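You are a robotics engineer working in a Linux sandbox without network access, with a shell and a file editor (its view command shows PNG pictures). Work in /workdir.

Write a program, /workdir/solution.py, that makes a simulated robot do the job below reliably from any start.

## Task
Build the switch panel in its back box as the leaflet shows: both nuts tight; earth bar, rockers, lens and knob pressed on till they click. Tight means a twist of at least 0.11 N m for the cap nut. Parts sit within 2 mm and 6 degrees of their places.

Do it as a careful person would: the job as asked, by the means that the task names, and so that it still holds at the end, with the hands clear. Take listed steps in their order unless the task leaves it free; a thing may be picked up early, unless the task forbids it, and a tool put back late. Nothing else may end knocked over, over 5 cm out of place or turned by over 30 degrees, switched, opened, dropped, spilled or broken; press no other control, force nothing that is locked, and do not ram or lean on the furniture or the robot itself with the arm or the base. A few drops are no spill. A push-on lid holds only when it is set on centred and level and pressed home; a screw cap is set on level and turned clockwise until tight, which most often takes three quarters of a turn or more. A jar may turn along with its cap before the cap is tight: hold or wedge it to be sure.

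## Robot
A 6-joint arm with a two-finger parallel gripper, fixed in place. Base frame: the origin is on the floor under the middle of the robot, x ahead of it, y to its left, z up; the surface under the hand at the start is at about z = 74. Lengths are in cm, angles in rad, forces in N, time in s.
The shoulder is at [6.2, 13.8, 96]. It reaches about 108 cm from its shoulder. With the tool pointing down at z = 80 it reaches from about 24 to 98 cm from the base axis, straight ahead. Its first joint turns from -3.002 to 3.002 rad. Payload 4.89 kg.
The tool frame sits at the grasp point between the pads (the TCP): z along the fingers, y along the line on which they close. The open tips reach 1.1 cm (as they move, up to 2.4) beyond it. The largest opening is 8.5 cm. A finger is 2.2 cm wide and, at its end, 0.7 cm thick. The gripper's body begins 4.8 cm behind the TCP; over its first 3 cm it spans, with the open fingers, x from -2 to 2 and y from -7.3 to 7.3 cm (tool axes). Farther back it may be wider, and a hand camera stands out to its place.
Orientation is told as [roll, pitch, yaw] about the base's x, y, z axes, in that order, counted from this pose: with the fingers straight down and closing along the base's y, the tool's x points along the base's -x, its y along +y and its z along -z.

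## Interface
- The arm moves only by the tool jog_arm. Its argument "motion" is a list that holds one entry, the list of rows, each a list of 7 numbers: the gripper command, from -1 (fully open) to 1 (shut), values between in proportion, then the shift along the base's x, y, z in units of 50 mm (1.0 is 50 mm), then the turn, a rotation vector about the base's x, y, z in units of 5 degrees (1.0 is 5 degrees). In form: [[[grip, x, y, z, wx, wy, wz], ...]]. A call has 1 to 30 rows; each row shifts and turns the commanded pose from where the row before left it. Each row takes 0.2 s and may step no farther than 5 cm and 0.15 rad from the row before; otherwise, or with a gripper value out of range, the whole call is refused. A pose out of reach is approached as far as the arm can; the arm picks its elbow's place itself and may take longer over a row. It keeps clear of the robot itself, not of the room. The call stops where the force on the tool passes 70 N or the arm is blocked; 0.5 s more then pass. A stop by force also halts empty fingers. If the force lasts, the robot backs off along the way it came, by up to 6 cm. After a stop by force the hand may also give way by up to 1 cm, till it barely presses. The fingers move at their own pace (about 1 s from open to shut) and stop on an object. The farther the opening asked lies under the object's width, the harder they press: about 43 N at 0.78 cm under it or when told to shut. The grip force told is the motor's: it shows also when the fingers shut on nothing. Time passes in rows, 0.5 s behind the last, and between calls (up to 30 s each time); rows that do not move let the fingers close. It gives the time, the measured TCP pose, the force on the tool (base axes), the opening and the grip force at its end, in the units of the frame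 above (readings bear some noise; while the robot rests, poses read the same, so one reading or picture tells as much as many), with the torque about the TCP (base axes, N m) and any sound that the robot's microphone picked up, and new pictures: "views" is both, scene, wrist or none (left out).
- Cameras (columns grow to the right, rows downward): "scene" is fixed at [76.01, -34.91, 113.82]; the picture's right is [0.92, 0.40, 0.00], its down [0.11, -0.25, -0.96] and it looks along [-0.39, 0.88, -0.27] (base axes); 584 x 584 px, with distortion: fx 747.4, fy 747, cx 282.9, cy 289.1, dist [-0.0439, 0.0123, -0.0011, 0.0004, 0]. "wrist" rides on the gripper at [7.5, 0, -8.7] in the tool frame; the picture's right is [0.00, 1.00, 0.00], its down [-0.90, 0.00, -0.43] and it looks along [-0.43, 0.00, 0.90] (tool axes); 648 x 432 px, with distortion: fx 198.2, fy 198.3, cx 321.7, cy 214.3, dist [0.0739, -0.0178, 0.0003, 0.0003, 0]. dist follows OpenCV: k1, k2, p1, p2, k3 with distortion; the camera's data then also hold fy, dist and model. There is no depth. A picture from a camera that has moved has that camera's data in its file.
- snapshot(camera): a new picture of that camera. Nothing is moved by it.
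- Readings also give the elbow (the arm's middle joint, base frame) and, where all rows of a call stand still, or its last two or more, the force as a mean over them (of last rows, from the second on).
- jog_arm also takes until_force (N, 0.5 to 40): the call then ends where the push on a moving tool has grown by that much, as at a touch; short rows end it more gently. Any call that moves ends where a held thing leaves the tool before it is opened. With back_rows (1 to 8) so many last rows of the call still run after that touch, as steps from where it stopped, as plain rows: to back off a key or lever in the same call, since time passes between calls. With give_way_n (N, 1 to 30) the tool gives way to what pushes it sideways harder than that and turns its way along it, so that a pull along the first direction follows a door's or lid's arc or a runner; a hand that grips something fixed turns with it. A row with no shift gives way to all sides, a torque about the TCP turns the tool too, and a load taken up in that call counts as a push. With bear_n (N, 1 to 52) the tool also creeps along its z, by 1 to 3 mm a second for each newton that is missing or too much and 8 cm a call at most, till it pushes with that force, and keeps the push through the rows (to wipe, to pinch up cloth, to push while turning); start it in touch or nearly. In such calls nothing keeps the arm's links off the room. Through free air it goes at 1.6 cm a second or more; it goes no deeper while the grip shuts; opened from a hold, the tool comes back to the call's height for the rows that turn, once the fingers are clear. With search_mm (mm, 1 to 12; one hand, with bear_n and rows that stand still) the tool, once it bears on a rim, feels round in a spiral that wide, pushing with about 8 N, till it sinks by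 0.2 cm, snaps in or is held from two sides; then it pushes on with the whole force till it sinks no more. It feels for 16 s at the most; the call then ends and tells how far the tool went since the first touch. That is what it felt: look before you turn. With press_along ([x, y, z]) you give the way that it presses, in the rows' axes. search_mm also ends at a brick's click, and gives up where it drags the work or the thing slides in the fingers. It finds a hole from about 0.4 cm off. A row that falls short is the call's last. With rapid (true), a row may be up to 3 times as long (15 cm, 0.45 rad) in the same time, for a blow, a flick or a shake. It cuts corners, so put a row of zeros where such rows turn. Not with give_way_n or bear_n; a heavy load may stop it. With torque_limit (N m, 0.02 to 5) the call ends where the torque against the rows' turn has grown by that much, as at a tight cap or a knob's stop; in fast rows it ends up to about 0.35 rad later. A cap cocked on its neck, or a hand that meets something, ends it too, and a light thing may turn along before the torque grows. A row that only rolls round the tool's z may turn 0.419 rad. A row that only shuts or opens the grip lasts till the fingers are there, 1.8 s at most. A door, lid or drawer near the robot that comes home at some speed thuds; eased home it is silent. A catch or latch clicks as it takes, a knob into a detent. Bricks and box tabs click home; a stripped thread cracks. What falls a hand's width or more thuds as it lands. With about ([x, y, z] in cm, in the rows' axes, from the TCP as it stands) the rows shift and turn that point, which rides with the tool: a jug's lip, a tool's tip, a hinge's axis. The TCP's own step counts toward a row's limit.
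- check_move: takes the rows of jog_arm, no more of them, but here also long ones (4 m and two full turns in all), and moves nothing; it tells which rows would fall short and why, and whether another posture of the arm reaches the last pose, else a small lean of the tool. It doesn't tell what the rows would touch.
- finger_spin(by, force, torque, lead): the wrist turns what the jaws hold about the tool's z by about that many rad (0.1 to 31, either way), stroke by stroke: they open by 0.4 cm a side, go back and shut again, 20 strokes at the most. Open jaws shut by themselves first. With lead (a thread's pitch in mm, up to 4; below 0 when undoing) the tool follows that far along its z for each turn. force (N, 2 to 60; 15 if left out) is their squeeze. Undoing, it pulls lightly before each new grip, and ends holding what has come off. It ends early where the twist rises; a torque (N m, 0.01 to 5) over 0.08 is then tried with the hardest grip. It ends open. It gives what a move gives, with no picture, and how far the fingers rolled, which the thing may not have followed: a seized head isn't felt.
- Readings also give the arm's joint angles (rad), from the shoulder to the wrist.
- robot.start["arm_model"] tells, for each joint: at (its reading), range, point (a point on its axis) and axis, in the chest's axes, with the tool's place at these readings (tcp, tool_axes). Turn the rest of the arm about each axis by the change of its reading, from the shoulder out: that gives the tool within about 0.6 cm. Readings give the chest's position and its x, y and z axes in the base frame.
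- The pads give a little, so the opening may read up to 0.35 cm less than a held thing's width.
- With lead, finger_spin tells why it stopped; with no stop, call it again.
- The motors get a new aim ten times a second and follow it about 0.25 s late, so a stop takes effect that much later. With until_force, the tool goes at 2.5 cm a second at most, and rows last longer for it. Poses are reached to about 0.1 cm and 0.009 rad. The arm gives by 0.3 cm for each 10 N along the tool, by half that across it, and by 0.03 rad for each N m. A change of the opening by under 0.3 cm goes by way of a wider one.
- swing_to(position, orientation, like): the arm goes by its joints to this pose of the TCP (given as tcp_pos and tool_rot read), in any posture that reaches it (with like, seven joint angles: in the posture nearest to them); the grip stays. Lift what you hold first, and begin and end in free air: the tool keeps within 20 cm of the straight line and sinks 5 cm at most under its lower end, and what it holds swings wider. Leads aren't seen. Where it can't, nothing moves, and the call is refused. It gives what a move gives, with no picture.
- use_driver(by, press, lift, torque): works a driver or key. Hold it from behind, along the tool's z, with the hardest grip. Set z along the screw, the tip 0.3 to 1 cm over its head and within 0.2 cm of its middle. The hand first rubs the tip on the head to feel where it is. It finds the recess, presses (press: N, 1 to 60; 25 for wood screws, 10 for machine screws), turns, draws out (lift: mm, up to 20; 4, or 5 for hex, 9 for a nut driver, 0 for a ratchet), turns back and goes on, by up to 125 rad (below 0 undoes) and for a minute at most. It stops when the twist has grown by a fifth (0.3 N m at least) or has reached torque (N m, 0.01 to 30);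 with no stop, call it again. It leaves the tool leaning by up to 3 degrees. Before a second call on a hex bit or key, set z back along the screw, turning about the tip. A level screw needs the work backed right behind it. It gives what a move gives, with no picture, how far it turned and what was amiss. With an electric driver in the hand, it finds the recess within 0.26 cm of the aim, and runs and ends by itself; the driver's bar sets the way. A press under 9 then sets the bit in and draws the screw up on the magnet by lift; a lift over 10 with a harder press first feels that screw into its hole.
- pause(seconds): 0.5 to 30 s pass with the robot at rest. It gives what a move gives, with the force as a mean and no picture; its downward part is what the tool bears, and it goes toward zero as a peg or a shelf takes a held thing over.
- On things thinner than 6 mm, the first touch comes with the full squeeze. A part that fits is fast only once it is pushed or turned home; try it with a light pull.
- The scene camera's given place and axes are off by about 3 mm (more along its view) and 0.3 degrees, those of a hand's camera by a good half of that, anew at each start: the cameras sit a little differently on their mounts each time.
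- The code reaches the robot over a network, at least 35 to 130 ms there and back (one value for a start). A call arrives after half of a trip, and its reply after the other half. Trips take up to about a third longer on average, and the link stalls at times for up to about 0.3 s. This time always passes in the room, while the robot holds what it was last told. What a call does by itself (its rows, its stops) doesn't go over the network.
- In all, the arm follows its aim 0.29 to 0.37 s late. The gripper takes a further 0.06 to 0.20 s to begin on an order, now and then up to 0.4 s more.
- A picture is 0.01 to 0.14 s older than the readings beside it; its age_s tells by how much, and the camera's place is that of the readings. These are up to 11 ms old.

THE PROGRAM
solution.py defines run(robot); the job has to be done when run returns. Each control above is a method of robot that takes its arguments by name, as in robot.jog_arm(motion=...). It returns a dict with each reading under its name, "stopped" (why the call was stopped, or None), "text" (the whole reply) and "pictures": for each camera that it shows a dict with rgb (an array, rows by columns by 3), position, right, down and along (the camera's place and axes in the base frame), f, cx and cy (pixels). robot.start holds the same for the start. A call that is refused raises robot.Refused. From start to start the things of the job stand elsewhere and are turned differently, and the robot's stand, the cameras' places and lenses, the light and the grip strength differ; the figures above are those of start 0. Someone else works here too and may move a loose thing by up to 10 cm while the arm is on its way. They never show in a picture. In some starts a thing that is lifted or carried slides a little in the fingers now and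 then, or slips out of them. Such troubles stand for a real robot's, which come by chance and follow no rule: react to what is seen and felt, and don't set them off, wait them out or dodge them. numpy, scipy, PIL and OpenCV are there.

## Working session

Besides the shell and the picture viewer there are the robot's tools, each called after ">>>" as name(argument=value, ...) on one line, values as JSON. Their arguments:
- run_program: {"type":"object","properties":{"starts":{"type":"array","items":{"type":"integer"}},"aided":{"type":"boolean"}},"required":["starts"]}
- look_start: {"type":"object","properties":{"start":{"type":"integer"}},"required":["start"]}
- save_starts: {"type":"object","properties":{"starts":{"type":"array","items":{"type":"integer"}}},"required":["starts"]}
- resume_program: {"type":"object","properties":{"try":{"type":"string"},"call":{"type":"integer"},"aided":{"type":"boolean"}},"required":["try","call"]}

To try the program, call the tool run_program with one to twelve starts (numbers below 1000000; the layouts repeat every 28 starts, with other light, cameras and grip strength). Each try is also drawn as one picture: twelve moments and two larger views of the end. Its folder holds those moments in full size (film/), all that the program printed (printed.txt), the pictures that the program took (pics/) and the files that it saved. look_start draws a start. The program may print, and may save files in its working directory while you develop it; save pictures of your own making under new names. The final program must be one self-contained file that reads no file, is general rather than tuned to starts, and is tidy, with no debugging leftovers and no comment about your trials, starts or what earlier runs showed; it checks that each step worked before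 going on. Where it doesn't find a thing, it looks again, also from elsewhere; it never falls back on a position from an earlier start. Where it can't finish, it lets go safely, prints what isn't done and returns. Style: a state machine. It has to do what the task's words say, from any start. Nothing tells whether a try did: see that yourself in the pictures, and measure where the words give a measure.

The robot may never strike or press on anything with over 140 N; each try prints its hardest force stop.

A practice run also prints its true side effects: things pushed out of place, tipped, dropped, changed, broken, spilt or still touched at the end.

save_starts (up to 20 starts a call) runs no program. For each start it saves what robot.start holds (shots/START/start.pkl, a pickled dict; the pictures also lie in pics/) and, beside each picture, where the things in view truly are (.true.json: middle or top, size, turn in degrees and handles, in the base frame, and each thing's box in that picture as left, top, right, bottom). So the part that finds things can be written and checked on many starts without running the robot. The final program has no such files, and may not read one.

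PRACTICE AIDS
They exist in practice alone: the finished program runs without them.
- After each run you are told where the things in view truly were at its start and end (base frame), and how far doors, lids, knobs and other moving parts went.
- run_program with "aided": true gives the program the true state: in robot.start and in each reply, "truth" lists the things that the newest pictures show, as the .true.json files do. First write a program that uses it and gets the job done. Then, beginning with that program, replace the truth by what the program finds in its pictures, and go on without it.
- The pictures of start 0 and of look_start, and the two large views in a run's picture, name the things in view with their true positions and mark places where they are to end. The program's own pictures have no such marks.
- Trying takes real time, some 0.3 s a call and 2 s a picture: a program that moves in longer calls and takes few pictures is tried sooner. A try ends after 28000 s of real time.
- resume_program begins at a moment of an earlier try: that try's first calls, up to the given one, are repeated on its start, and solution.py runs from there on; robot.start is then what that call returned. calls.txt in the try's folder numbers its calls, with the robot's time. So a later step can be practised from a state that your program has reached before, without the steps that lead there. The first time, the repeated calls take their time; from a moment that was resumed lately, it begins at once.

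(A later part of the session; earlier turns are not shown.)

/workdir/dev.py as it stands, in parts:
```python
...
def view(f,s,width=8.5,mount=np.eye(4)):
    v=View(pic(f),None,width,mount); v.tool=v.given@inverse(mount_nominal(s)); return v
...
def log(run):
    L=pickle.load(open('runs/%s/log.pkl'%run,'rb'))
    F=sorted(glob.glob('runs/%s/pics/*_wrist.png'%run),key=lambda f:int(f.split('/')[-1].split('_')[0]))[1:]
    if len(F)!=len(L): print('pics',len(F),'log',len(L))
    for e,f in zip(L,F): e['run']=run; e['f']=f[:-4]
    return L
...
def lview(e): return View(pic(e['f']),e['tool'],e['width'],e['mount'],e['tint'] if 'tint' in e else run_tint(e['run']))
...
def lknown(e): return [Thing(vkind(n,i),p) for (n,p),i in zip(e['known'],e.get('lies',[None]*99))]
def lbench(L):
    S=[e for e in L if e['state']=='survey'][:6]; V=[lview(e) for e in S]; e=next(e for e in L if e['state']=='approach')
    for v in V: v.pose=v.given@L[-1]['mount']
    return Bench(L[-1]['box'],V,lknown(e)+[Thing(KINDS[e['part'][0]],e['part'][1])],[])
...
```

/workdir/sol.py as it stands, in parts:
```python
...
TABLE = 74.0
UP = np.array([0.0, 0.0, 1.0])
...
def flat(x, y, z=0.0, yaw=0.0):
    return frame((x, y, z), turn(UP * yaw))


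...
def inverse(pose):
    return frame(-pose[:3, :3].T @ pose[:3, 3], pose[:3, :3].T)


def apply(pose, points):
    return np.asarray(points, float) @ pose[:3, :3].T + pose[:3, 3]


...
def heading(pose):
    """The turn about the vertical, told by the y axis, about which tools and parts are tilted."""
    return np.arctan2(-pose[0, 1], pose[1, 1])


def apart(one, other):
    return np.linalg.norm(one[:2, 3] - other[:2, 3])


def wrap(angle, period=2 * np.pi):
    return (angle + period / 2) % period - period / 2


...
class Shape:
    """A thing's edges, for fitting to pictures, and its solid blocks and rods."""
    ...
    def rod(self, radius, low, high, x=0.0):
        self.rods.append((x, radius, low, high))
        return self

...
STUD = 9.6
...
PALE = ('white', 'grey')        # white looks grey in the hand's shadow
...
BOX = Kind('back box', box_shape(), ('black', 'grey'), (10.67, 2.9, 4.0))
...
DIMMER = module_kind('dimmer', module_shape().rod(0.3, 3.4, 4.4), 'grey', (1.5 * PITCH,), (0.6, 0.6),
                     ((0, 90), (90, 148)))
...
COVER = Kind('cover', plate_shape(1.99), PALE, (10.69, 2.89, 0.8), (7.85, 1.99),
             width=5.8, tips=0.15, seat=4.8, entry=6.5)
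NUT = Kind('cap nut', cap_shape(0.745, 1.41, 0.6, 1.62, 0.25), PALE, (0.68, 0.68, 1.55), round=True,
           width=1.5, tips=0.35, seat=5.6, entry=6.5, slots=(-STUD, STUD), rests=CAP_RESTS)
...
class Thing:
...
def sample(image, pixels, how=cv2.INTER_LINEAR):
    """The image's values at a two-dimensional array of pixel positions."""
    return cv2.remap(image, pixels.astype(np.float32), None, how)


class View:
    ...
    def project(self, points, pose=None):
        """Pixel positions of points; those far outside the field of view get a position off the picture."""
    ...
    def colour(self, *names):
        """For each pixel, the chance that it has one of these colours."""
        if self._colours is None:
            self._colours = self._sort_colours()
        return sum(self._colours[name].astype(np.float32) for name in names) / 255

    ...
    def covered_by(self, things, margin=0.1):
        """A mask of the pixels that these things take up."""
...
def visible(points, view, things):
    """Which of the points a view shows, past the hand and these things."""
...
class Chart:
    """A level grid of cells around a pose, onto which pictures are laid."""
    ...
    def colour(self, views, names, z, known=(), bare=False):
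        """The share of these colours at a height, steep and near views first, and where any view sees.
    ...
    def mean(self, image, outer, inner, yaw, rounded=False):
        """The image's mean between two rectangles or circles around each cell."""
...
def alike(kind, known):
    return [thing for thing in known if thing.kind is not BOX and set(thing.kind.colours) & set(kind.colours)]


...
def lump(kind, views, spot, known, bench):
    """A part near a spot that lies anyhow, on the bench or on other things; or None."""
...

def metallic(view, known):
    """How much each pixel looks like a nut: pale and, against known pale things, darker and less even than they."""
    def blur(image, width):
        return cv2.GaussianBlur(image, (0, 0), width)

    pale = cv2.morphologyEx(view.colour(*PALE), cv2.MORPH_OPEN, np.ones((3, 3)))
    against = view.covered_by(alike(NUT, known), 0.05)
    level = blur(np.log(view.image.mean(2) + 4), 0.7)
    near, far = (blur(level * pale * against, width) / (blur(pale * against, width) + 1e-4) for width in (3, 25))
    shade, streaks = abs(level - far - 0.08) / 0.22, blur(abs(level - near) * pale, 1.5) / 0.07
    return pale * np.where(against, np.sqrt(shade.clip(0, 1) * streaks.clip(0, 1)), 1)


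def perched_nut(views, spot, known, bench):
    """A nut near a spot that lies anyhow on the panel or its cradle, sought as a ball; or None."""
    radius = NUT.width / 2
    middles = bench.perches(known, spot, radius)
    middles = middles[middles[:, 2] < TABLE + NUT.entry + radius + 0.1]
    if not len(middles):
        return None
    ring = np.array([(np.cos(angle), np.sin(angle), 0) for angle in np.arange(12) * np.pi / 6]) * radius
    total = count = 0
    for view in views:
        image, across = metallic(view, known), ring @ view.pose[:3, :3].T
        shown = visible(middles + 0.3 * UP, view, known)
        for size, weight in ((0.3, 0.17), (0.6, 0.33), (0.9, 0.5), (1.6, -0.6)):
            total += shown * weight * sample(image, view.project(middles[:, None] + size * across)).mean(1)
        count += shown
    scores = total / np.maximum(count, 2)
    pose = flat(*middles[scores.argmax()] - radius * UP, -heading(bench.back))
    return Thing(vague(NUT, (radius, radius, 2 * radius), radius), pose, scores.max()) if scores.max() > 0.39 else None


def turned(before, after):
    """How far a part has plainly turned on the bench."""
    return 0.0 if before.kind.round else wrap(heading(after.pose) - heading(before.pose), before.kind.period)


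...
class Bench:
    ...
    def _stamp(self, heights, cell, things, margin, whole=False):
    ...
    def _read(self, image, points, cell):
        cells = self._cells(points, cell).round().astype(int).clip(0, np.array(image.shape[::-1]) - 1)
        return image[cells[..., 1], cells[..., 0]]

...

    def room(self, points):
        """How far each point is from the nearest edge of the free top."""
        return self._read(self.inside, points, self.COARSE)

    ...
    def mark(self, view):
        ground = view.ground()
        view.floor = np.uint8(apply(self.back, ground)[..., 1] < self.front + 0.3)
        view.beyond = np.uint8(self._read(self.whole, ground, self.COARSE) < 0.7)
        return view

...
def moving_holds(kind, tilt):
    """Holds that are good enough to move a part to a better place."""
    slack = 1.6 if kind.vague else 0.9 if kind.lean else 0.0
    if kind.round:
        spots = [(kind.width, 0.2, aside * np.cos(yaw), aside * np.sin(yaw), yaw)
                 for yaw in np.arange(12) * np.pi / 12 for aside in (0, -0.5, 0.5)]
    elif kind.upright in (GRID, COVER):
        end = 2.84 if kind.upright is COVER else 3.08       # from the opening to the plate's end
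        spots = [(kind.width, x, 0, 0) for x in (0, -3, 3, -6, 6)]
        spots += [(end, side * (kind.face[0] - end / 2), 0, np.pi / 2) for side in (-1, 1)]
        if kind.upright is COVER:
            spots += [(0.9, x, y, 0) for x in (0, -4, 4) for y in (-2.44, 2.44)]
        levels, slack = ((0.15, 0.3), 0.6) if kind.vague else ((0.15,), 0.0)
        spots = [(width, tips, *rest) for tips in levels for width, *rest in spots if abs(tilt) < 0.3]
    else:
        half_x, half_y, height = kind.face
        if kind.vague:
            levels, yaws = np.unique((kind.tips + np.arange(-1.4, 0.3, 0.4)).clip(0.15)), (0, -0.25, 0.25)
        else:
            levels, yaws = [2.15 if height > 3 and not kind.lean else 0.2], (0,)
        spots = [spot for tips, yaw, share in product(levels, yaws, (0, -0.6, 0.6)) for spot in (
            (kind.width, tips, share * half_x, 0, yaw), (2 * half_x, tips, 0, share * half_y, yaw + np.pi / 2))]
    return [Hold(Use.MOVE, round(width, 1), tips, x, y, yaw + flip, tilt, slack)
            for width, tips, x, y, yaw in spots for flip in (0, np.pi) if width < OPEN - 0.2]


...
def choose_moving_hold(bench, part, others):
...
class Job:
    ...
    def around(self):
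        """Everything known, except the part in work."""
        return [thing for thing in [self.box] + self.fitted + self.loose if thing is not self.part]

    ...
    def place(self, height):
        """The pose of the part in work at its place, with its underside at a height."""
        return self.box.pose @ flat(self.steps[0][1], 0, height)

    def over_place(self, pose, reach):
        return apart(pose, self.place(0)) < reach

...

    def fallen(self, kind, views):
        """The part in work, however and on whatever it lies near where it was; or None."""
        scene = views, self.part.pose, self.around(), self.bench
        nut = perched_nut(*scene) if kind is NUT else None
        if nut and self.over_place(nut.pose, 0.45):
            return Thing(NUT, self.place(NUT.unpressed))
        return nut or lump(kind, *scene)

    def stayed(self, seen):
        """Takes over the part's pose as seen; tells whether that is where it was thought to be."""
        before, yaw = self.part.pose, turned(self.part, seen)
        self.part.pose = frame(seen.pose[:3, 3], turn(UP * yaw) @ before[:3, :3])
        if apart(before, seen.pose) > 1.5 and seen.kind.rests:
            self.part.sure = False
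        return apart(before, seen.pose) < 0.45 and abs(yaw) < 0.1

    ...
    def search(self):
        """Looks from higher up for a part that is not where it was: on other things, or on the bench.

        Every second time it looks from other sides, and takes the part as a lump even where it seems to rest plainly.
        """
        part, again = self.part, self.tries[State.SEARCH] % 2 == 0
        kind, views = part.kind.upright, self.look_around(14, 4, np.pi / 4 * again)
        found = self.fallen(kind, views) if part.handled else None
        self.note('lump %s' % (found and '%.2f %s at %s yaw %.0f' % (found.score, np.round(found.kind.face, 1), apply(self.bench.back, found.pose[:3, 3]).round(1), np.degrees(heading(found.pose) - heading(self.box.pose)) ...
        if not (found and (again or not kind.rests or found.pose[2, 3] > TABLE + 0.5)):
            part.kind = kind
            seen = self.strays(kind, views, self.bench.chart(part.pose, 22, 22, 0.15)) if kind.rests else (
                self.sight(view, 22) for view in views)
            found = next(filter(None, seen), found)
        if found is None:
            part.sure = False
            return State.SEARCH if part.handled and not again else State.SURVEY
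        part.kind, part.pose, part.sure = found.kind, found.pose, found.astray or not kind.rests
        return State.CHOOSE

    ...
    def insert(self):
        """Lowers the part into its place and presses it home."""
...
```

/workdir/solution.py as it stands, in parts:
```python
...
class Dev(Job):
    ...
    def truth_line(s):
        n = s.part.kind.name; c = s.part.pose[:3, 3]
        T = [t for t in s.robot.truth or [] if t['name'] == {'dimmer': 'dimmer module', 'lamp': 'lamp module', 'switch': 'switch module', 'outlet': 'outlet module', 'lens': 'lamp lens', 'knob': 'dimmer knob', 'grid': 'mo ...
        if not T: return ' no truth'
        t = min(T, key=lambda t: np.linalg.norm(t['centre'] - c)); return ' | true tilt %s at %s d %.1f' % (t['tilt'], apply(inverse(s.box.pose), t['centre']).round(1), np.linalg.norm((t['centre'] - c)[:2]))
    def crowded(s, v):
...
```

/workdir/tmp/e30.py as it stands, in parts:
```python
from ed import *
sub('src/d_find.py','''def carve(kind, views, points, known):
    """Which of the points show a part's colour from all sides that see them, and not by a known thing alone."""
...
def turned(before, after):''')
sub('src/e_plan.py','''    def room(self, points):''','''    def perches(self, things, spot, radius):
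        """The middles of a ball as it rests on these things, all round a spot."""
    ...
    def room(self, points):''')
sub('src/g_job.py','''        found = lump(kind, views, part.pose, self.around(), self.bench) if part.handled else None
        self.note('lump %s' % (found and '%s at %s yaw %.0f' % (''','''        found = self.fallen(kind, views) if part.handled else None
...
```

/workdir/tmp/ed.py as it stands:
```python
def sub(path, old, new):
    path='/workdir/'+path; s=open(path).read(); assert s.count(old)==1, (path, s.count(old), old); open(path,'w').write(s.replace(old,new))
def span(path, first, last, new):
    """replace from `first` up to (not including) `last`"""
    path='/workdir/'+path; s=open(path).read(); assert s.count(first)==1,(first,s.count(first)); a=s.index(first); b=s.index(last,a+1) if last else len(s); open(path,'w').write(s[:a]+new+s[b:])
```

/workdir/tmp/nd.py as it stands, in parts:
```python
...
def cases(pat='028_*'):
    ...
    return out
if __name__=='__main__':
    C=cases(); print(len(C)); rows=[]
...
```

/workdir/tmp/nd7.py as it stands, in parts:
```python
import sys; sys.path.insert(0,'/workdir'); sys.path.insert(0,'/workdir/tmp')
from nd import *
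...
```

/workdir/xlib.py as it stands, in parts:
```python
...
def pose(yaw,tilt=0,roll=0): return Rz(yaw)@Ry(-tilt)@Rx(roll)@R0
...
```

```bash
cd /workdir; cp safe_026.py solution.py; for s in 206 207 208 209 210 211; do echo "== $s"; awk '/^DROP/{p=1} p' runs/029_start$s/printed.txt | grep -E "^DROP|lump|examined|cap nut @|grasp ->|probe|no room|-> SURVEY|insert ->" | sed 's/cap nut //; s/true tilt//; s/\[0.8 0.8 1.5\]/ball/; s/  */ /g; s/ yaw [-0-9]*//; s/ left.*//; s/^\[[0-9]*\] t[0-9]*//; s/ \[[0-9]*\] grasp -> / !/' | cut -c1-90 | tr '\n' ';' | sed 's/DROP/\nDROP/g'; echo; done
```

```text
== 206

DROP near 0.4; lump 0.44 ball at [-10.1 1.7 5.6] | 89 at [-9.9 1.3 6.4] d 1.1; @[-10.1 1.7] MOVE w1.5 tilt 0.00 3.1; examined 90 0.43 moved 0.1 | 90 at [-17. 0.3 0.7] d 0.2; @[-0.1 -5.6] fit 3.1;
DROP near 0.6; lump 0.40 ball at [-8.6 -0.7 5.6] | 67 at [-8.5 -0.7 6.6] d 0.9; @[-8.6 -0.7] MOVE w1.5 tilt 0.00 3.1; examined 90 0.57 moved 0.4 | 87 at [-8.5 -8.8 0.7] d 0.4; @[-8.6 -8.8] MOVE w1.5 tilt 0.00 3.1; examined 90 0.46 moved 0.1 | 87 at [-8.6 -8.7 0.7] d 0.1; @[-8.6 -8.7] RIGHT w1.5 tilt 0.71 3.1; examined 0 0.58 moved 0.1 | 0 at [-8.5 -7.5 0.8] d 0.1; @[-8.5 -7.5] fit 3.1; probe -0.04; @[-17.1 0.4] MOVE w1.6 tilt 0.00 3.2; examined 90 0.50 moved 0.1 | 90 at [-18.5 -0.9 0.7] d 0.0; @[-18.5 -0.9] RIGHT w1.5 tilt 0.71 3.1; examined 0 0.49 moved 0.0 | 0 at [-18.4 -0.1 0.8] d 0.1; @[-18.4 -0. ] fit 3.1;
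DROP on 0; lump 0.40 ball at [ 4.2 -1.5 6. ] | 87 at [23.2 -2.5 0.7] d 13.7; @[ 4.2 -1.5] MOVE w1.5 tilt 0.00 3.1; !SEARCH; lump 0.00 [0.5 0.4 2.6] at [12. 2.7 1.2] | 0 at [-9.7 -0. 6.4] d 13.9;There is no room to take the cap nut.; [539] choose -> SURVEY; examined 90 0.42 moved 0.1 | 87 at [23.2 -2.5 0.7] d 0.1; @[23.2 -2.5] MOVE w1.6 tilt 0.00 3.2; examined 90 0.50 moved 0.1 | 87 at [23.4 -2.4 0.7] d 0.1; @[23.4 -2.3] RIGHT w1.5 tilt 0.71 3.1; examined 0 0.55 moved 0.1 | 0 at [23.7 -1.4 0.8] d 0.1; @[23.6 -1.3] fit 3.1;
DROP near 1.1; lump 0.40 ball at [ 4.2 -1.5 6. ] | 90 at [14.9 0.6 0.7] d 4.6; @[ 4.2 -1.5] MOVE w1.5 tilt 0.00 3.1; !SEARCH; lump 0.00 [0.6 0.4 3. ] at [14.2 0.3 0. ] | 90 at [14.9 0.6 0.7] d 10.9; @[14.2 0.3] MOVE w0.8 tilt 0.26 1.6; !SEARCH; lump 0.43 ball at [ 4.6 -1.3 6. ] | 90 at [14.7 0.7 0.7] d 0.6; @[ 4.6 -1.3] MOVE w1.5 tilt -0.26 3.1; !SEARCH; lump 0.00 [0.6 0.4 3. ] at [14.3 0.5 0. ] | 90 at [14.7 0.7 0.7] d 10.3; @[14.3 0.5] MOVE w0.8 tilt -0.26 2.4; !SEARCH; lump 0.41 ball at [ 4.6 -1.1 6.1] | 90 at [14.1 0.4 0.7] d 0.2; @[ 4.6 -1.1] MOVE w1.5 tilt 0.26 3.1; !SEARCH; lump 0.00 [0.8 0.7 3. ] at [14. 0.3 0. ] | 90 at [14.1 0.4 0.7] d 9.6; @[14. 0.3] MOVE w1.4 tilt -0.26 3.0; !SEARCH; lump 0.44 ball at [ 4.5 -1.4 6. ] | 87 at [13.8 0.3 0.7] d 0.2; @[ 4.5 -1.4] MOVE w1.5 tilt -0.26 3.1; !SEARCH; lump 0.00 [0.8 0.7 3. ] at [13.7 0.4 0. ] | 87 at [13.8 0.3 0.7] d 9.4; @[13.7 0.4] MOVE w1.4 tilt 0.00 3.0; !SEARCH; lump 0.48 ball at [4.4 1.9 6. ] | 87 at [13.8 0.3 0.7] d 0.1; @[4.4 1.9] MOVE w1.5 tilt 0.00 3.1; !SEARCH; lump 0.00 [0.8 0.7 3.2] at [13.6 0.3 0. ] | 87 at [13.8 0.3 0.7] d 9.5; @[13.6 0.3] MOVE w1.4 tilt 0.00 3.0; !SEARCH;
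== 207

DROP on 0; lump 0.00 [0.7 0.7 1.6] at [-9.6 0. 6. ] | 0 at [-9.7 0. 6.9] d 0.1; @[-9.6 0. ] fit 3.1; !TIGHTEN; probe -0.06; @[28.8 7.1] fit 3.1;
DROP near 0.9; lump 0.49 ball at [ 8.6 -1.6 5.6] | 90 at [ 8.8 -1.3 6.4] d 1.0; @[ 8.6 -1.6] MOVE w1.5 tilt 0.00 3.1; examined 90 0.57 moved 0.2 | 87 at [ 7.2 -8.5 0.7] d 0.1; @[ 7.2 -8.5] MOVE w1.6 tilt 0.00 3.2; examined 90 0.50 moved 0.0 | 87 at [ 7.3 -11.4 0.7] d 0.1; @[ 7.3 -11.4] RIGHT w1.5 tilt -0.86 3.1; examined 0 0.78 moved 0.2 | 0 at [ 8. -11.3 0.8] d 0.2; @[ 7.9 -11.2] fit 3.1;
DROP on 0; lump 0.00 [0.7 0.7 1.6] at [9.6 0. 6. ] | 0 at [ 9.6 -0. 6.9] d 0.1; @[9.6 0. ] fit 3.1; !TIGHTEN; probe -0.06;
== 208

DROP near 0.5; lump 0.49 ball at [-8.7 -1.3 5.6] | 90 at [-8.7 -0.7 6.4] d 0.7; @[-8.7 -1.3] MOVE w1.5 tilt 0.00 3.1; !SEARCH; lump 0.47 ball at [-8.9 -1.6 5.6] | 87 at [-8.8 -1.3 6.3] d 0.1; @[-8.9 -1.6] MOVE w1.5 tilt 0.00 3.1; !SEARCH; lump 0.47 ball at [-8.7 -1.2 5.6] | 87 at [-8.9 -1.2 6.3] d 0.4; @[-8.7 -1.2] MOVE w1.5 tilt 0.26 3.1; !SEARCH; lump 0.47 ball at [-8.6 -1.4 5.6] | 87 at [-8.5 -1.1 6.3] d 0.2; @[-8.6 -1.4] MOVE w1.5 tilt -0.26 3.1; !SEARCH; lump 0.49 ball at [-8.7 -1.2 5.6] | 90 at [-8.7 -1. 6.4] d 0.4; @[-8.7 -1.2] MOVE w1.5 tilt -0.52 3.1; !SEARCH; lump 0.50 ball at [-8.5 -1.9 5.6] | 90 at [-8.6 -1.5 6.4] d 0.3; @[-8.5 -1.9] MOVE w1.5 tilt 0.26 3.1; !SEARCH; lump 0.42 ball at [-8.9 -1.9 5.6] | 87 at [-9.2 -1.3 6.3] d 1.0; @[-8.9 -1.9] MOVE w1.5 tilt -0.26 3.1; examined 90 0.48 moved 0.8 | 87 at [-8.7 -9.7 0.7] d 0.8; @[-8.7 -9.7] RIGHT w1.5 tilt 0.71 2.3; examined 0 0.69 moved 0.1 | 0 at [-9.8 -9.7 0.8] d 0.1; @[-9.7 -9.7] fit 3.1;
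DROP near 0.5; lump 0.46 ball at [-8.5 1.8 5.6] | 87 at [-8.6 1.4 6.3] d 1.3; @[-8.5 1.8] MOVE w1.5 tilt 0.00 3.1; !SEARCH; lump 0.46 ball at [-8.5 1.9 5.6] | 87 at [-8.5 1.4 6.3] d 0.4; @[-8.5 1.9] MOVE w1.5 tilt -0.26 3.1; !SEARCH; lump 0.51 ball at [-8.7 0.5 5.6] | 87 at [-8.5 1.4 6.3] d 0.5; @[-8.7 0.5] MOVE w1.5 tilt 0.52 3.1; !SEARCH; lump 0.46 ball at [-8.4 1.9 5.6] | 89 at [-8.4 1.3 6.4] d 0.8; @[-8.4 1.9] MOVE w1.5 tilt 0.26 3.1; !SEARCH; lump 0.46 ball at [-8.7 0.6 5.6] | 87 at [-8.5 1.3 6.3] d 0.6; @[-8.7 0.6] MOVE w1.5 tilt 0.52 3.1; examined 90 0.48 moved 0.1 | 87 at [-10.2 -9.1 0.7] d 0.1; @[-16.5 -2.2] fit 3.1; probe -0.04; @[-10.2 -9.1] MOVE w1.6 tilt 0.00 3.2; examined 90 0.50 moved 0.0 | 87 at [-11.6 -10.5 0.7] d 0.1; @[-11.5 -10.4] RIGHT w1.5 tilt 0.71 3.1; examined 0 0.65 moved 0.2 | 0 at [-12.4 -10.3 0.8] d 0.2; @[-12.3 -10.3] fit 3.1;
DROP near 0.4; lump 0.40 ball at [8.8 1.8 5.6] | 87 at [9.1 1.2 6.3] d 1.0; @[8.8 1.8] MOVE w1.5 tilt 0.00 3.1; !SEARCH; lump 0.41 ball at [8.8 0.6 5.6] | 90 at [8.8 1.2 6.4] d 0.5; @[8.8 0.6] MOVE w1.5 tilt 0.00 3.1; examined 90 0.45 moved 0.1 | 87 at [17.2 0.7 0.7] d 0.1; @[17.2 0.8] MOVE w1.5 tilt 0.00 3.1; examined 90 0.48 moved 0.0 | 87 at [17.1 0.8 0.7] d 0.1; @[17.2 0.8] RIGHT w1.5 tilt -0.86 3.1; examined 0 0.73 moved 0.2 | 0 at [16.5 0.7 0.8] d 0.2; @[16.5 0.8] fit 3.1;
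DROP near 0.3; lump 0.44 ball at [ 9.7 -1.6 5.6] | 87 at [ 9.6 -1.1 6.3] d 0.8; @[ 9.7 -1.6] MOVE w1.5 tilt 0.00 3.1; examined 90 0.47 moved 0.3 | 87 at [ 8.4 -8.9 0.7] d 0.4; @[ 8.4 -8.8] RIGHT w1.5 tilt -0.86 3.1; examined 0 0.68 moved 0.0 | 0 at [ 7.7 -8.8 0.8] d 0.1; @[ 7.7 -8.8] fit 3.1; probe -0.04;
== 209

DROP far 2.0; lump 0.59 ball at [-10.1 -1.9 5.6] | 0 at [-10.2 -2. 6.4] d 0.1; @[-10.1 -1.9] MOVE w1.5 tilt 0.00 3.1; examined 0 0.76 moved 0.1 | 0 at [-11.6 -8.9 0.8] d 0.1; @[-11.6 -8.9] fit 3.1;
DROP near 0.6; lump None | 87 at [-23.7 -2.8 0.7] d 14.0; examined 90 0.53 moved 0.0 | 87 at [-23.7 -2.8 0.7] d 0.1; @[-23.7 -2.8] RIGHT w1.5 tilt 0.71 3.1; examined 0 0.68 moved 0.1 | 0 at [-24.2 -3.6 0.8] d 0.1; @[-24.2 -3.6] fit 3.1; probe -0.06; @[5.3 5.2] MOVE w1.5 tilt -0.52 3.1; @[11. 8.2] fit 3.1;
DROP near 1.3; lump 0.43 ball at [ 4.2 -1.5 6. ] | 89 at [19.5 0.8 0.7] d 9.2; @[ 4.2 -1.5] MOVE w1.5 tilt 0.00 3.1; !SEARCH; lump None | 0 at [-9.6 0. 6.4] d 13.9; @[19.3 11.8] RIGHT w1.5 tilt 0.71 3.1; !SEARCH; lump 0.53 ball at [17.1 17.3 2.2] | 89 at [19.5 0.8 0.7] d 11.0; @[17.1 17.3] MOVE w1.5 tilt 0.00 3.1; !SEARCH; lump 0.54 ball at [ 8.1 18.4 4.4] | 89 at [19.5 0.8 0.7] d 16.7; @[ 8.1 18.4] MOVE w1.5 tilt 0.00 3.1; !SEARCH; lump 0.59 ball at [ 5.5 16.9 1.4] | 0 at [-9.6 0. 6.4] d 25.5; @[ 5.5 16.9] MOVE w1.5 tilt 0.52 3.1; !SEARCH; lump 0.54 ball at [-5.2 17.1 2.6] | 89 at [19.5 0.8 0.7] d 21.3; @[-5.2 17.1] MOVE w1.5 tilt 0.26 3.1; !SEARCH; lump 0.63 ball at [ 0.1 16.8 1.4] | 0 at [-9.6 0. 6.4] d 17.6; @[ 0.1 16.8] MOVE w1.5 tilt 0.26 3.1; !SEARCH; lump 0.56 ball at [-6.8 17.5 3.5] | 0 at [-9.6 0. 6.4] d 19.4; @[-6.8 17.5] MOVE w1.5 tilt -0.26 3.1; !SEARCH; lump 0.60 ball at [-14.6 16.6 1.8] | 0 at [-9.6 0. 6.4] d 17.7; @[-14.6 16.6] MOVE w1.5 tilt 0.26 3.1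; !SEARCH; lump 0.61 ball at [-5.4 17.2 2.9] | 0 at [-9.6 0. 6.4] d 17.3; @[-5.4 17.2] MOVE w1.5 tilt -0.78 3.1; !SEARCH;
== 210

DROP near 1.3; lump 0.47 ball at [-9.8 -1.4 5.6] | 0 at [-9.6 -1.2 6.4] d 0.0; @[-9.8 -1.4] MOVE w1.5 tilt 0.00 3.1; examined 0 0.77 moved 0.2 | 0 at [-11.2 -8.6 0.8] d 0.1; @[-11.3 -8.6] fit 3.1;
DROP near 1.0; lump 0.48 ball at [-10.2 1.3 5.6] | 0 at [-9.9 1.2 6.4] d 0.3; @[-10.2 1.3] MOVE w1.5 tilt 0.00 3.1; examined 0 0.77 moved 0.2 | 0 at [-17. -0.2 0.8] d 0.3; @[-17.1 -0.2] fit 3.1; probe -0.04; @[32. -2.6] fit 3.1;
DROP near 0.6; lump 0.42 ball at [ 4.5 -1.3 6. ] | 180 at [16.2 2. 0.8] d 6.4; @[ 4.5 -1.3] MOVE w1.5 tilt 0.26 3.1; !SEARCH; lump None | 180 at [16.2 2. 0.8] d 12.1; [422] search -> SURVEY; examined 180 0.69 moved 0.1 | 180 at [16.2 2. 0.8] d 0.1; @[16.1 2. ] MOVE w1.5 tilt 0.00 3.1; examined 180 0.69 moved 0.0 | 180 at [17.6 -5.1 0.8] d 0.1; @[17.5 -5.1] RIGHT w1.5 tilt 0.71 3.1; examined 90 0.53 moved 0.2 | 90 at [18. -7.2 0.7] d 0.3; @[18. -7.2] RIGHT w1.5 tilt 0.71 3.1; examined 0 0.72 moved 0.0 | 0 at [18.6 -6.8 0.8] d 0.0; @[18.6 -6.8] fit 3.1;
DROP on 0; lump 0.00 [0.7 0.7 1.6] at [ 9.6 -0. 6. ] | 0 at [9.7 0. 6.9] d 0.1; @[ 9.6 -0. ] fit 3.1; !TIGHTEN; probe -0.06;
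== 211

DROP on 0; lump 0.00 [0.7 0.7 1.6] at [-9.6 0. 6. ] | 0 at [-9.6 0. 6.9] d 0.0; @[-9.6 0. ] fit 3.1; !TIGHTEN; probe -0.06; @[11.6 -9.1] fit 3.1;
DROP near 0.4; lump 0.40 ball at [ 4.3 -1.5 6. ] | 87 at [9.8 1.7 6.3] d 1.3; @[ 4.3 -1.5] MOVE w1.5 tilt 0.26 3.1; !SEARCH; lump 0.48 ball at [9.9 1.8 5.6] | 87 at [9.8 1.7 6.3] d 6.3; @[9.9 1.8] MOVE w1.5 tilt 0.00 3.1; !SEARCH; lump 0.47 ball at [10. 2. 5.6] | 90 at [9.9 1.7 6.4] d 0.1; @[10. 2.] MOVE w1.5 tilt 0.00 3.1; examined 90 0.57 moved 0.3 | 90 at [8.6 8.8 0.7] d 0.3; @[8.5 8.8] MOVE w1.6 tilt 0.00 3.2; examined 90 0.54 moved 0.1 | 90 at [ 6.9 10.2 0.7] d 0.1; @[ 7. 10.2] RIGHT w1.5 tilt 0.71 2.3; examined 0 0.67 moved 0.1 | 0 at [10.6 10.3 0.8] d 0.1; @[10.6 10.3] fit 3.1;
DROP near 1.0; lump 0.50 ball at [10. -1.1 5.6] | 0 at [ 9.8 -0.9 6.4] d 0.2; @[10. -1.1] MOVE w1.5 tilt 0.00 3.1; examined 0 0.73 moved 0.3 | 0 at [ 9.9 -9.9 0.8] d 0.3; @[ 9.9 -9.9] fit 3.1; probe -0.04;
```

```bash
cd /workdir; cat > tmp/nd8.py <<'EOF'
import sys; sys.path.insert(0,'/workdir'); sys.path.insert(0,'/workdir/tmp')
from nd import *
import os
def groups(pats):
    out=[]
    for run,G,t in cases(): out.append((run,G[:4],np.array(t['centre']),t['tilt']))
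    for pat in pats:
      for d in sorted(glob.glob('runs/'+pat)):
        run=d[5:]; L=log(run); i=0
        while i+4<=len(L):
            G=L[i:i+4]
            if all(e['state']=='search' and e['part'][0]=='cap nut' for e in G):
                i+=4; T=[t for e in G for t in e['truth'] if t['name']=='cap nut']
                kn=[p for n,p in G[0]['known'] if n=='cap nut']
                T=[t for t in T if all(np.linalg.norm(np.array(t['centre'][:2])-p[:2,3])>.6 for p in kn)]
                t=max(T,key=lambda t:t['centre'][2],default=None)
                out.append((run,G,np.array(t['centre']) if t else np.zeros(3),t and t['tilt']))
            else: i+=1
    return out
def load(pats=('029_*',)):
    B={}; D=[]
    for run,G,c,tilt in groups(pats):
        if run not in B: B[run]=lbench(log(run))
        spot=G[0]['part'][1]
        if abs(apply(B[run].back,spot[:3,3])[1])>8: continue
        known=[k for k in lknown(G[0]) if apart(k.pose,spot)<26]
        D.append((run,G,B[run],known,spot,c,tilt))
    return D
def perches(bench,things,spot,radius=.75):
    points = Chart(flat(*spot[:2, 3], TABLE), 8, 8, 0.15).points(0)
    heights = bench._read(bench._stamp(0*bench.fixed,bench.FINE,things,0.0), points, bench.FINE)
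    square = radius ** 2 - ((0.16 * np.mgrid[-5:6, -5:6]) ** 2).sum(0)
    points[..., 2] += ndimage.grey_dilation(heights, footprint=square > 0, structure=np.sqrt(square.clip(0)))
    return points[(heights > 0.5)&(points[...,2]<81.35)]
STUDS=replace(BOX,shape=Shape().rod(.235,5.6,6.45,-STUD).rod(.235,5.6,6.45,STUD))
def metal(view,known,stud=None,off=.08,kd=.22,ks=.07,other=0.):
    blur=lambda image,width: cv2.GaussianBlur(image,(0,0),width)
    pale = cv2.morphologyEx(view.colour(*PALE), cv2.MORPH_OPEN, np.ones((3, 3)))
    oth=view.covered_by([t for t in alike(NUT,known) if t.kind is not COVER],.1)
    against = view.covered_by([t for t in known if t.kind is COVER], 0.05)*(1-oth)
    level = blur(np.log(view.image.mean(2) + 4), 0.7)
    near, far = (blur(level * pale * against, width) / (blur(pale * against, width) + 1e-4) for width in (3, 25))
    shade, streaks = abs(level - far - off) / kd, blur(abs(level - near) * pale*against, 1.5) / ks
    E= pale * np.where(against, np.sqrt(shade.clip(0, 1) * streaks.clip(0, 1)), 1)
    E[oth>0]=other
    if stud is not None: E[view.covered_by([Thing(STUDS,known[0].pose)],.1)>0]*=stud
    return E
if __name__=='__main__':
    D=load(); print(len(D))
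    ring = np.array([(np.cos(angle), np.sin(angle), 0) for angle in np.arange(12) * np.pi / 6]) * .75
    VAR=[{},dict(stud=.5),dict(ks=.11),dict(kd=.3,off=.1)]
    out=[]
    for run,G,bench,known,spot,c,tilt in D:
        V=[bench.mark(lview(e)) for e in G]
        M=perches(bench,[k for k in known if k.kind is BOX or k.pose[2,3]>TABLE+.3],spot)
        shown=np.array([visible(M+.3*UP,v,known) for v in V]); R=[]
        PX=[[v.project(M[:,None]+size*(ring@v.pose[:3,:3].T)) for size in (.3,.6,.9,1.25,1.6)] for v in V]
        for a in VAR:
            R.append([[sample(E,px).mean(1) for px in P] for E,P in zip([metal(v,known,**a) for v in V],PX)])
        out.append((run,M,shown,np.array(R,np.float16),c,tilt,bench.back))
    pickle.dump(out,open('tmp/nd8.pkl','wb'))
EOF
time python3 tmp/nd8.py; cat > tmp/nd9.py <<'EOF'
import pickle,numpy as np,sys
np.set_printoptions(suppress=True,linewidth=200)
O=pickle.load(open('/workdir/tmp/nd8.pkl','rb'))
def ev(var,w,keep,verbose=False):
    err=[];tr=[];fa=[]
    for run,M,shown,R,c,tilt,back in O:
        S=(np.einsum('vrn,r->vn',R[var].astype(float),np.array(w))*shown).sum(0)/np.maximum(shown.sum(0),2)
        d=np.linalg.norm(M[:,:2]-c[:2],axis=1); on=c[2]>75.3 and d.min()<.5
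        top=M[S.argmax()]; wt=(S-keep*S.max()).clip(0)*(np.linalg.norm(M-top,axis=1)<1.6); est=wt@M/wt.sum()
        F=S*(d>3); fa.append(F.max())
        if on: err.append(np.linalg.norm((est-c)[:2])); tr.append(S[d<1].max())
        if verbose and (F.max()>verbose or on and err[-1]>.4): print(run,(back@np.r_[c,1])[:3].round(1),tilt,'S %.2f'%S.max(),(back[:3,:3]@(est-c)).round(1),'false %.2f'%F.max(),(back@np.r_[M[F.argmax()],1])[:3].round(1))
    print(var,w,keep,len(err),'err',np.percentile(err,[25,50,75,90,100]).round(2),'true',np.sort(tr).round(2)[[0,1,2,len(tr)//2]],'false',np.sort(fa).round(2)[[len(fa)//2,-3,-2,-1]])
if __name__=='__main__':
  for var in range(4):
    for w in ([.17,.33,.5,0,-.6],[.17,.33,.5,0,-.3],[.17,.33,.5,-.3,-.3]):
        for keep in (.99,.75): ev(var,w,keep)
EOF
python3 tmp/nd9.py
```

```text
67
0 [0.17, 0.33, 0.5, 0, -0.6] 0.99 47 err [0.19 0.3  0.41 0.59 0.86] true [0.38 0.39 0.4  0.47] false [0.31 0.42 0.42 0.44]
0 [0.17, 0.33, 0.5, 0, -0.6] 0.75 47 err [0.17 0.2  0.28 0.39 0.7 ] true [0.38 0.39 0.4  0.47] false [0.31 0.42 0.42 0.44]
0 [0.17, 0.33, 0.5, 0, -0.3] 0.99 47 err [0.16 0.3  0.39 0.7  0.86] true [0.49 0.52 0.52 0.59] false [0.36 0.46 0.48 0.49]
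0 [0.17, 0.33, 0.5, 0, -0.3] 0.75 47 err [0.15 0.21 0.31 0.41 0.63] true [0.49 0.52 0.52 0.59] false [0.36 0.46 0.48 0.49]
0 [0.17, 0.33, 0.5, -0.3, -0.3] 0.99 47 err [0.22 0.38 0.53 0.68 1.04] true [0.36 0.36 0.37 0.44] false [0.29 0.4  0.41 0.41]
0 [0.17, 0.33, 0.5, -0.3, -0.3] 0.75 47 err [0.17 0.23 0.32 0.46 0.77] true [0.36 0.36 0.37 0.44] false [0.29 0.4  0.41 0.41]
1 [0.17, 0.33, 0.5, 0, -0.6] 0.99 47 err [0.18 0.31 0.4  0.59 0.89] true [0.39 0.4  0.41 0.48] false [0.29 0.41 0.42 0.44]
1 [0.17, 0.33, 0.5, 0, -0.6] 0.75 47 err [0.15 0.21 0.33 0.42 0.65] true [0.39 0.4  0.41 0.48] false [0.29 0.41 0.42 0.44]
1 [0.17, 0.33, 0.5, 0, -0.3] 0.99 47 err [0.16 0.3  0.37 0.54 0.79] true [0.49 0.51 0.51 0.58] false [0.34 0.46 0.46 0.46]
1 [0.17, 0.33, 0.5, 0, -0.3] 0.75 47 err [0.16 0.21 0.31 0.36 0.58] true [0.49 0.51 0.51 0.58] false [0.34 0.46 0.46 0.46]
1 [0.17, 0.33, 0.5, -0.3, -0.3] 0.99 47 err [0.25 0.37 0.47 0.64 0.96] true [0.37 0.37 0.37 0.44] false [0.28 0.39 0.41 0.41]
1 [0.17, 0.33, 0.5, -0.3, -0.3] 0.75 47 err [0.16 0.25 0.36 0.42 0.71] true [0.37 0.37 0.37 0.44] false [0.28 0.39 0.41 0.41]
2 [0.17, 0.33, 0.5, 0, -0.6] 0.99 47 err [0.16 0.3  0.4  0.48 0.98] true [0.34 0.34 0.35 0.42] false [0.28 0.38 0.39 0.39]
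2 [0.17, 0.33, 0.5, 0, -0.6] 0.75 47 err [0.14 0.2  0.27 0.38 0.85] true [0.34 0.34 0.35 0.42] false [0.28 0.38 0.39 0.39]
2 [0.17, 0.33, 0.5, 0, -0.3] 0.99 47 err [0.16 0.27 0.38 0.63 0.89] true [0.43 0.45 0.46 0.52] false [0.32 0.42 0.43 0.44]
2 [0.17, 0.33, 0.5, 0, -0.3] 0.75 47 err [0.13 0.19 0.29 0.38 0.72] true [0.43 0.45 0.46 0.52] false [0.32 0.42 0.43 0.44]
2 [0.17, 0.33, 0.5, -0.3, -0.3] 0.99 47 err [0.23 0.35 0.47 0.63 1.04] true [0.3  0.31 0.32 0.39] false [0.26 0.37 0.37 0.38]
2 [0.17, 0.33, 0.5, -0.3, -0.3] 0.75 47 err [0.18 0.23 0.36 0.4  0.96] true [0.3  0.31 0.32 0.39] false [0.26 0.37 0.37 0.38]
3 [0.17, 0.33, 0.5, 0, -0.6] 0.99 47 err [0.19 0.31 0.44 0.64 1.  ] true [0.37 0.38 0.38 0.45] false [0.28 0.38 0.38 0.41]
3 [0.17, 0.33, 0.5, 0, -0.6] 0.75 47 err [0.15 0.23 0.36 0.51 0.82] true [0.37 0.38 0.38 0.45] false [0.28 0.38 0.38 0.41]
3 [0.17, 0.33, 0.5, 0, -0.3] 0.99 47 err [0.17 0.3  0.39 0.71 0.86] true [0.48 0.49 0.5  0.56] false [0.32 0.42 0.45 0.46]
3 [0.17, 0.33, 0.5, 0, -0.3] 0.75 47 err [0.16 0.24 0.35 0.46 0.69] true [0.48 0.49 0.5  0.56] false [0.32 0.42 0.45 0.46]
3 [0.17, 0.33, 0.5, -0.3, -0.3] 0.99 47 err [0.25 0.36 0.54 0.66 0.99] true [0.34 0.35 0.35 0.42] false [0.26 0.35 0.36 0.39]
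3 [0.17, 0.33, 0.5, -0.3, -0.3] 0.75 47 err [0.16 0.28 0.39 0.54 0.82] true [0.34 0.35 0.35 0.42] false [0.26 0.35 0.36 0.39]
real	1m6.661s
user	1m5.092s
sys	0m1.553s
```

```bash
cd /workdir/tmp; python3 -c "
from nd9 import *
ev(0,[.17,.33,.5,0,-.4],.75,.40)"
```

```text
028_start202 [11.5  3.7  2. ] 180 S 0.89 [ 0.1 -0.2 -0. ] false 0.46 [9.2 0.1 7.2]
028_start203 [ 8.2 -0.9  6.7] 25 S 0.53 [ 0.6 -0.  -0.3] false 0.33 [4.4 2.2 6.3]
029_start206 [13.8  0.3  0.7] 87 S 0.46 [-3.2 -0.4  6. ] false 0.46 [10.5 -0.1  6.8]
029_start206 [13.8  0.3  0.7] 87 S 0.41 [-4.9 -0.3  6. ] false 0.41 [8.8 0.1 6.8]
029_start208 [-8.9 -1.2  6.3] 87 S 0.55 [-0.1 -0.1  0.1] false 0.44 [-1.5  2.2  6.8]
029_start208 [-8.7 -1.   6.4] 90 S 0.57 [-0.1 -0.1 -0. ] false 0.41 [-1.3  2.2  6.7]
029_start208 [-8.5  1.4  6.3] 87 S 0.58 [-0.3 -0.6  0.1] false 0.45 [-1.6  2.4  6.6]
029_start208 [-8.4  1.3  6.4] 89 S 0.51 [-0.3 -0.2  0. ] false 0.33 [-2.8 -2.5  6.4]
029_start208 [-8.5  1.3  6.3] 87 S 0.54 [-0.2 -0.4  0.2] false 0.36 [-1.8  2.4  6.5]
029_start211 [9.8 1.7 6.3] 87 S 0.47 [-0.3 -0.3  0.2] false 0.31 [ 1.8 -2.5  6.4]
029_start211 [9.9 1.7 6.4] 90 S 0.53 [ 0. -0. -0.] false 0.43 [-0.7  2.3  6.6]
0 [0.17, 0.33, 0.5, 0, -0.4] 0.75 47 err [0.14 0.19 0.31 0.4  0.65] true [0.46 0.47 0.48 0.55] false [0.34 0.45 0.46 0.46]
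```

```bash
cd /workdir/tmp; cp ../src_v23_base/d_find.py ../src/d_find.py; cat > e31.py <<'EOF'
from ed import *
sub('src/d_find.py','''def turned(before, after):''','''def metallic(view, known):
    """How much each pixel looks like a nut: pale and, against the cover, darker and less even than that."""
    def blur(image, width):
        return cv2.GaussianBlur(image, (0, 0), width)

    pale = cv2.morphologyEx(view.colour(*PALE), cv2.MORPH_OPEN, np.ones((3, 3)))
    pale *= 1 - view.covered_by([thing for thing in known if thing.kind in (DIMMER, NUT)])
    cover = view.covered_by([thing for thing in known if thing.kind is COVER], 0.05)
    level, weight = blur(np.log(view.image.mean(2) + 4), 0.7), pale * cover
    near, far = (blur(level * weight, width) / (blur(weight, width) + 1e-4) for width in (3, 25))
    shade, streaks = abs(level - far - 0.08) / 0.22, blur(abs(level - near) * weight, 1.5) / 0.07
    return pale * np.where(cover, np.sqrt(shade.clip(0, 1) * streaks.clip(0, 1)), 1)


def perched_nut(views, middles, known, least):
    """A nut that lies anyhow with its middle at one of these points, sought as a ball; or None."""
    radius = NUT.width / 2
    ring = radius * np.array([(np.cos(angle), np.sin(angle), 0) for angle in np.arange(12) * np.pi / 6])
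    total = count = 0
    for view in views:
        image, across = metallic(view, known), ring @ view.pose[:3, :3].T
        shown = visible(middles + 0.3 * UP, view, known)
        for size, weight in ((0.3, 0.17), (0.6, 0.33), (0.9, 0.5), (1.6, -0.4)):
            total += shown * weight * sample(image, view.project(middles[:, None] + size * across)).mean(1)
        count += shown
    scores = total / np.maximum(count, 2)
    if scores.max() < least:
        return None
    near = np.linalg.norm(middles - middles[scores.argmax()], axis=1) < 2 * radius
    x, y, _ = np.average(middles, 0, near * (scores - 0.75 * scores.max()).clip(0))
    middle = min(middles, key=lambda point: np.hypot(point[0] - x, point[1] - y) + 0.5 * point[2])
    return Thing(replace(NUT, righted=NUT, vague=True), flat(x, y, middle[2] - radius), scores.max())


def turned(before, after):''')
span('src/e_plan.py','    def perches(','    def room(','''    def perches(self, things, radius):
        """Where the middle of a ball can rest on the box and what is fitted in it, but not on top of a cap."""
        points = Chart(inverse(self.back), 13, 5, 0.15).points(0)
        heights = self._read(self._stamp(0 * self.fixed, self.FINE, things, 0.0), points, self.FINE)
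        square = radius ** 2 - ((0.16 * np.mgrid[-5:6, -5:6]) ** 2).sum(0)
        points[..., 2] += ndimage.grey_dilation(heights, footprint=square > 0, structure=np.sqrt(square.clip(0)))
        return points[(heights > 0.5) & (points[..., 2] < TABLE + NUT.entry + radius + 0.1)]

''')
sub('src/e_plan.py','''        spots = [(kind.width, 0.2, aside * np.cos(yaw), aside * np.sin(yaw), yaw)
                 for yaw in np.arange(12) * np.pi / 12 for aside in (0, -0.5, 0.5)]
''','''        levels, slack = ((0.2, 0.6), 0.4) if kind.vague else ((0.2,), slack)
        spots = [(kind.width, tips, aside * np.cos(yaw), aside * np.sin(yaw), yaw)
                 for tips, yaw, aside in product(levels, np.arange(12) * np.pi / 12, (0, -0.5, 0.5))]
''')
span('src/g_job.py','    def fallen(','    def stayed(','''    def fallen(self, kind, views, again):
        """The part in work, however and on whatever it lies; or None. Sought again, less will do to tell a nut."""
        if kind is NUT:
            middles = self.bench.perches([self.box] + self.fitted, NUT.width / 2)
            nut = perched_nut(views, middles, self.around(), 0.43 if again else 0.48)
            if nut:
                return Thing(NUT, self.place(NUT.unpressed)) if self.over_place(nut.pose, 0.45) else nut
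        return lump(kind, views, self.part.pose, self.around(), self.bench)

''')
sub('src/g_job.py','self.fallen(kind, views) if','self.fallen(kind, views, again) if')
EOF
python3 e31.py; cd ..; cat src/[a-z]_*.py > sol.py; cat > tmp/nd10.py <<'EOF'
import sys; sys.path.insert(0,'/workdir'); sys.path.insert(0,'/workdir/tmp')
from nd8 import *
B={}
for run,G,c,tilt in groups(sys.argv[1:]):
    if run not in B: B[run]=lbench(log(run))
    bench=B[run]; known=lknown(G[0]); V=[bench.mark(lview(e)) for e in G]; t0=time.time()
    M=bench.perches([k for k in known if k.kind is BOX or k.pose[2,3]>TABLE+.3],.75)
    th=perched_nut(V,M,known,.40)
    if th is None:
        if c[2]>75.3: print(run[-3:],'MISSED',apply(bench.back,c).round(1))
        continue
    if c[2]<75.3 or apart(th.pose,flat(*c))>1.5: print(run[-3:],'FALSE %.2f'%th.score,apply(bench.back,th.pose[:3,3]).round(1),c[2]); continue
    ch=choose_moving_hold(bench,th,known); h=ch and ch[0]
    print(run[-3:],apply(bench.back,c).round(1),tilt,'%.2f'%th.score,(bench.back[:3,:3]@(th.pose[:3,3]+UP*.75-c)).round(1),h and 'tips %.1f off %.1f yaw %.0f tilt %.2f open %.1f'%(h.tips,np.hypot(h.x,h.y),np.degrees(wrap(h.yaw+heading(bench.back),np.pi)),h.tilt,ch[1]),flush=True)
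EOF
time python3 tmp/nd10.py '029_*'
```

```text
200 [-8.4 -0.5  6.6] 68 0.55 [-0.3 -0.2 -0.3] tips 0.6 off 0.5 yaw 75 tilt 0.52 open 3.1
201 [-8.8  1.   6.3] 87 0.54 [-0.   0.1  0. ] tips 0.6 off 0.0 yaw -0 tilt -0.52 open 3.1
202 [-9.2 -1.5  6.4] 90 0.52 [-0.1 -0.4 -4.4] None
202 [ 8.2 -0.2  6.6] 64 0.65 [ 0.1  0.  -0.2] tips 0.6 off 0.0 yaw -15 tilt -0.26 open 3.1
202 [10.1 -2.4  6.4] 180 0.51 [-0.1  0.2 -4.4] None
202 [ 9.6 -1.5  6.4] 90 0.50 [-0.2 -0.1 -4.4] None
202 [11.5  3.7  2. ] 180 0.88 [ 0.1 -0.2 -0. ] tips 0.2 off 0.5 yaw 30 tilt -0.52 open 3.1
203 [-8.3  0.2  6.6] 63 0.54 [-0.3 -0.2 -0.3] tips 0.6 off 0.5 yaw -0 tilt -0.52 open 3.1
203 [ 9.  -2.   6.4] 90 0.56 [ 0.2  0.2 -4.4] None
203 [ 8.4 -0.2  6.3] 87 0.67 [ 0.2 -0.   0. ] tips 0.6 off 0.5 yaw -0 tilt 0.26 open 3.1
203 [ 8.2 -0.9  6.7] 25 0.52 [ 0.6 -0.  -0.4] tips 0.6 off 0.5 yaw 90 tilt 0.26 open 3.1
204 [-9.4 -1.2  6.4] 0 0.56 [ 0.2 -0.2 -0.1] tips 0.6 off 0.5 yaw 60 tilt 0.26 open 3.1
204 [9.1 2.1 6.4] 90 0.56 [-0.1 -0.1 -4.4] None
204 [ 9.4 -1.5  6.4] 0 0.54 [-0.1  0.  -4.4] None
204 [10.  -1.2  6.4] 0 0.59 [ 0.  -0.1 -4.4] None
204 [ 9.6 -3.8  2. ] 0 0.63 [ 0. -0. -0.] tips 0.2 off 0.5 yaw 90 tilt 0.52 open 3.1
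205 [-9.2 -0.9  6.4] 0 0.63 [ 0.1 -0.2 -0.1] tips 0.6 off 0.5 yaw 60 tilt 0.26 open 3.1
205 [9.5 2.1 6.4] 90 0.63 [-0.  -0.2 -4.4] None
206 [-9.9  1.3  6.4] 89 0.52 [ 0.2 -0.  -4.4] None
206 [-8.5 -0.7  6.6] 67 0.46 [-0.1  0.1 -0.3] tips 0.6 off 0.5 yaw 75 tilt 0.52 open 3.1
206 FALSE 0.76 [-8.  -0.   5.9] 74.7
206 FALSE 0.76 [-8.  -0.   5.9] 74.7
206 FALSE 0.54 [-8.   0.2  5.9] 74.7
206 FALSE 0.48 [1.3 2.3 1.2] 74.7
207 [-9.7  0.   6.9] 0 0.60 [ 0.1 -0.1 -4.9] None
207 [ 8.8 -1.3  6.4] 90 0.56 [ 0.1 -0.1 -0.1] tips 0.6 off 0.5 yaw 90 tilt 0.00 open 3.1
207 [ 9.6 -0.   6.9] 0 0.58 [-0.3 -0.1 -4.9] None
208 [-8.7 -0.7  6.4] 90 0.55 [-0.1 -0.4 -0.1] tips 0.6 off 0.0 yaw 75 tilt 0.52 open 3.1
208 [-8.8 -1.3  6.3] 87 0.55 [-0.1 -0.1  0. ] tips 0.6 off 0.5 yaw 60 tilt 0.26 open 3.1
208 [-8.9 -1.2  6.3] 87 0.55 [-0.1 -0.1  0. ] tips 0.6 off 0.5 yaw 60 tilt 0.26 open 3.1
208 [-8.5 -1.1  6.3] 87 0.54 [-0.1  0.   0. ] tips 0.6 off 0.0 yaw 75 tilt 0.52 open 3.1
208 [-8.7 -1.   6.4] 90 0.57 [-0.1 -0.1 -0.1] tips 0.6 off 0.0 yaw 75 tilt 0.52 open 3.1
208 [-8.6 -1.5  6.4] 90 0.57 [-0.  -0.  -4.4] None
208 FALSE 0.54 [ 8.8 -0.6  5.6] 80.3
208 [-8.6  1.4  6.3] 87 0.52 [-0.3  0.1  0. ] tips 0.6 off 0.5 yaw -60 tilt -0.26 open 3.1
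208 [-8.5  1.4  6.3] 87 0.52 [-0.3 -0.2  0. ] tips 0.6 off 0.0 yaw -75 tilt -0.52 open 3.1
208 [-8.5  1.4  6.3] 87 0.58 [-0.2 -0.6  0. ] tips 0.6 off 0.0 yaw 0 tilt -0.52 open 3.1
208 [-8.4  1.3  6.4] 89 0.51 [-0.3 -0.  -0.1] tips 0.6 off 0.5 yaw -75 tilt -0.52 open 3.1
208 [-8.5  1.3  6.3] 87 0.53 [-0.2 -0.4  0. ] tips 0.6 off 0.0 yaw 0 tilt -0.52 open 3.1
208 [9.1 1.2 6.3] 87 0.48 [-0.1  0.1  0. ] tips 0.6 off 0.5 yaw -75 tilt 0.00 open 3.1
208 [8.8 1.2 6.4] 90 0.49 [ 0.1 -0.2 -0.1] tips 0.6 off 0.5 yaw -60 tilt 0.00 open 3.1
208 [ 9.6 -1.1  6.3] 87 0.53 [-0.3 -0.2 -4.3] None
209 [-10.2  -2.    6.4] 0 0.66 [ 0.1  0.1 -4.4] None
209 FALSE 0.46 [-3.   2.4  1.2] 74.7
209 FALSE 0.54 [-7.4  3.4  1.2] 74.7
209 FALSE 0.80 [-8.5  1.6  1.2] 74.7
209 FALSE 0.50 [-10.1   3.3   1.2] 74.7
209 FALSE 0.54 [8.7 1.  5.6] 74.7
209 FALSE 0.41 [-2.8  2.9  1.2] 74.7
209 FALSE 0.56 [8.5 1.  5.6] 74.7
210 [-9.6 -1.2  6.4] 0 0.56 [ 0.1 -0.  -4.4] None
210 [-9.9  1.2  6.4] 0 0.55 [-0.1 -0.1 -4.4] None
210 [9.7 0.  6.9] 0 0.57 [-0.1 -0.2 -4.9] None
211 [-9.6  0.   6.9] 0 0.57 [ 0.  -0.2 -4.9] None
211 [9.8 1.7 6.3] 87 0.50 [-0.3 -0.4 -4.3] None
211 [9.8 1.7 6.3] 87 0.54 [-0.  -0.1 -4.3] None
211 [9.9 1.7 6.4] 90 0.53 [-0.  -0.1 -4.4] None
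211 [ 9.8 -0.9  6.4] 0 0.58 [-0.2 -0.2 -4.4] None
real	2m28.532s
user	2m27.354s
sys	0m1.617s
```

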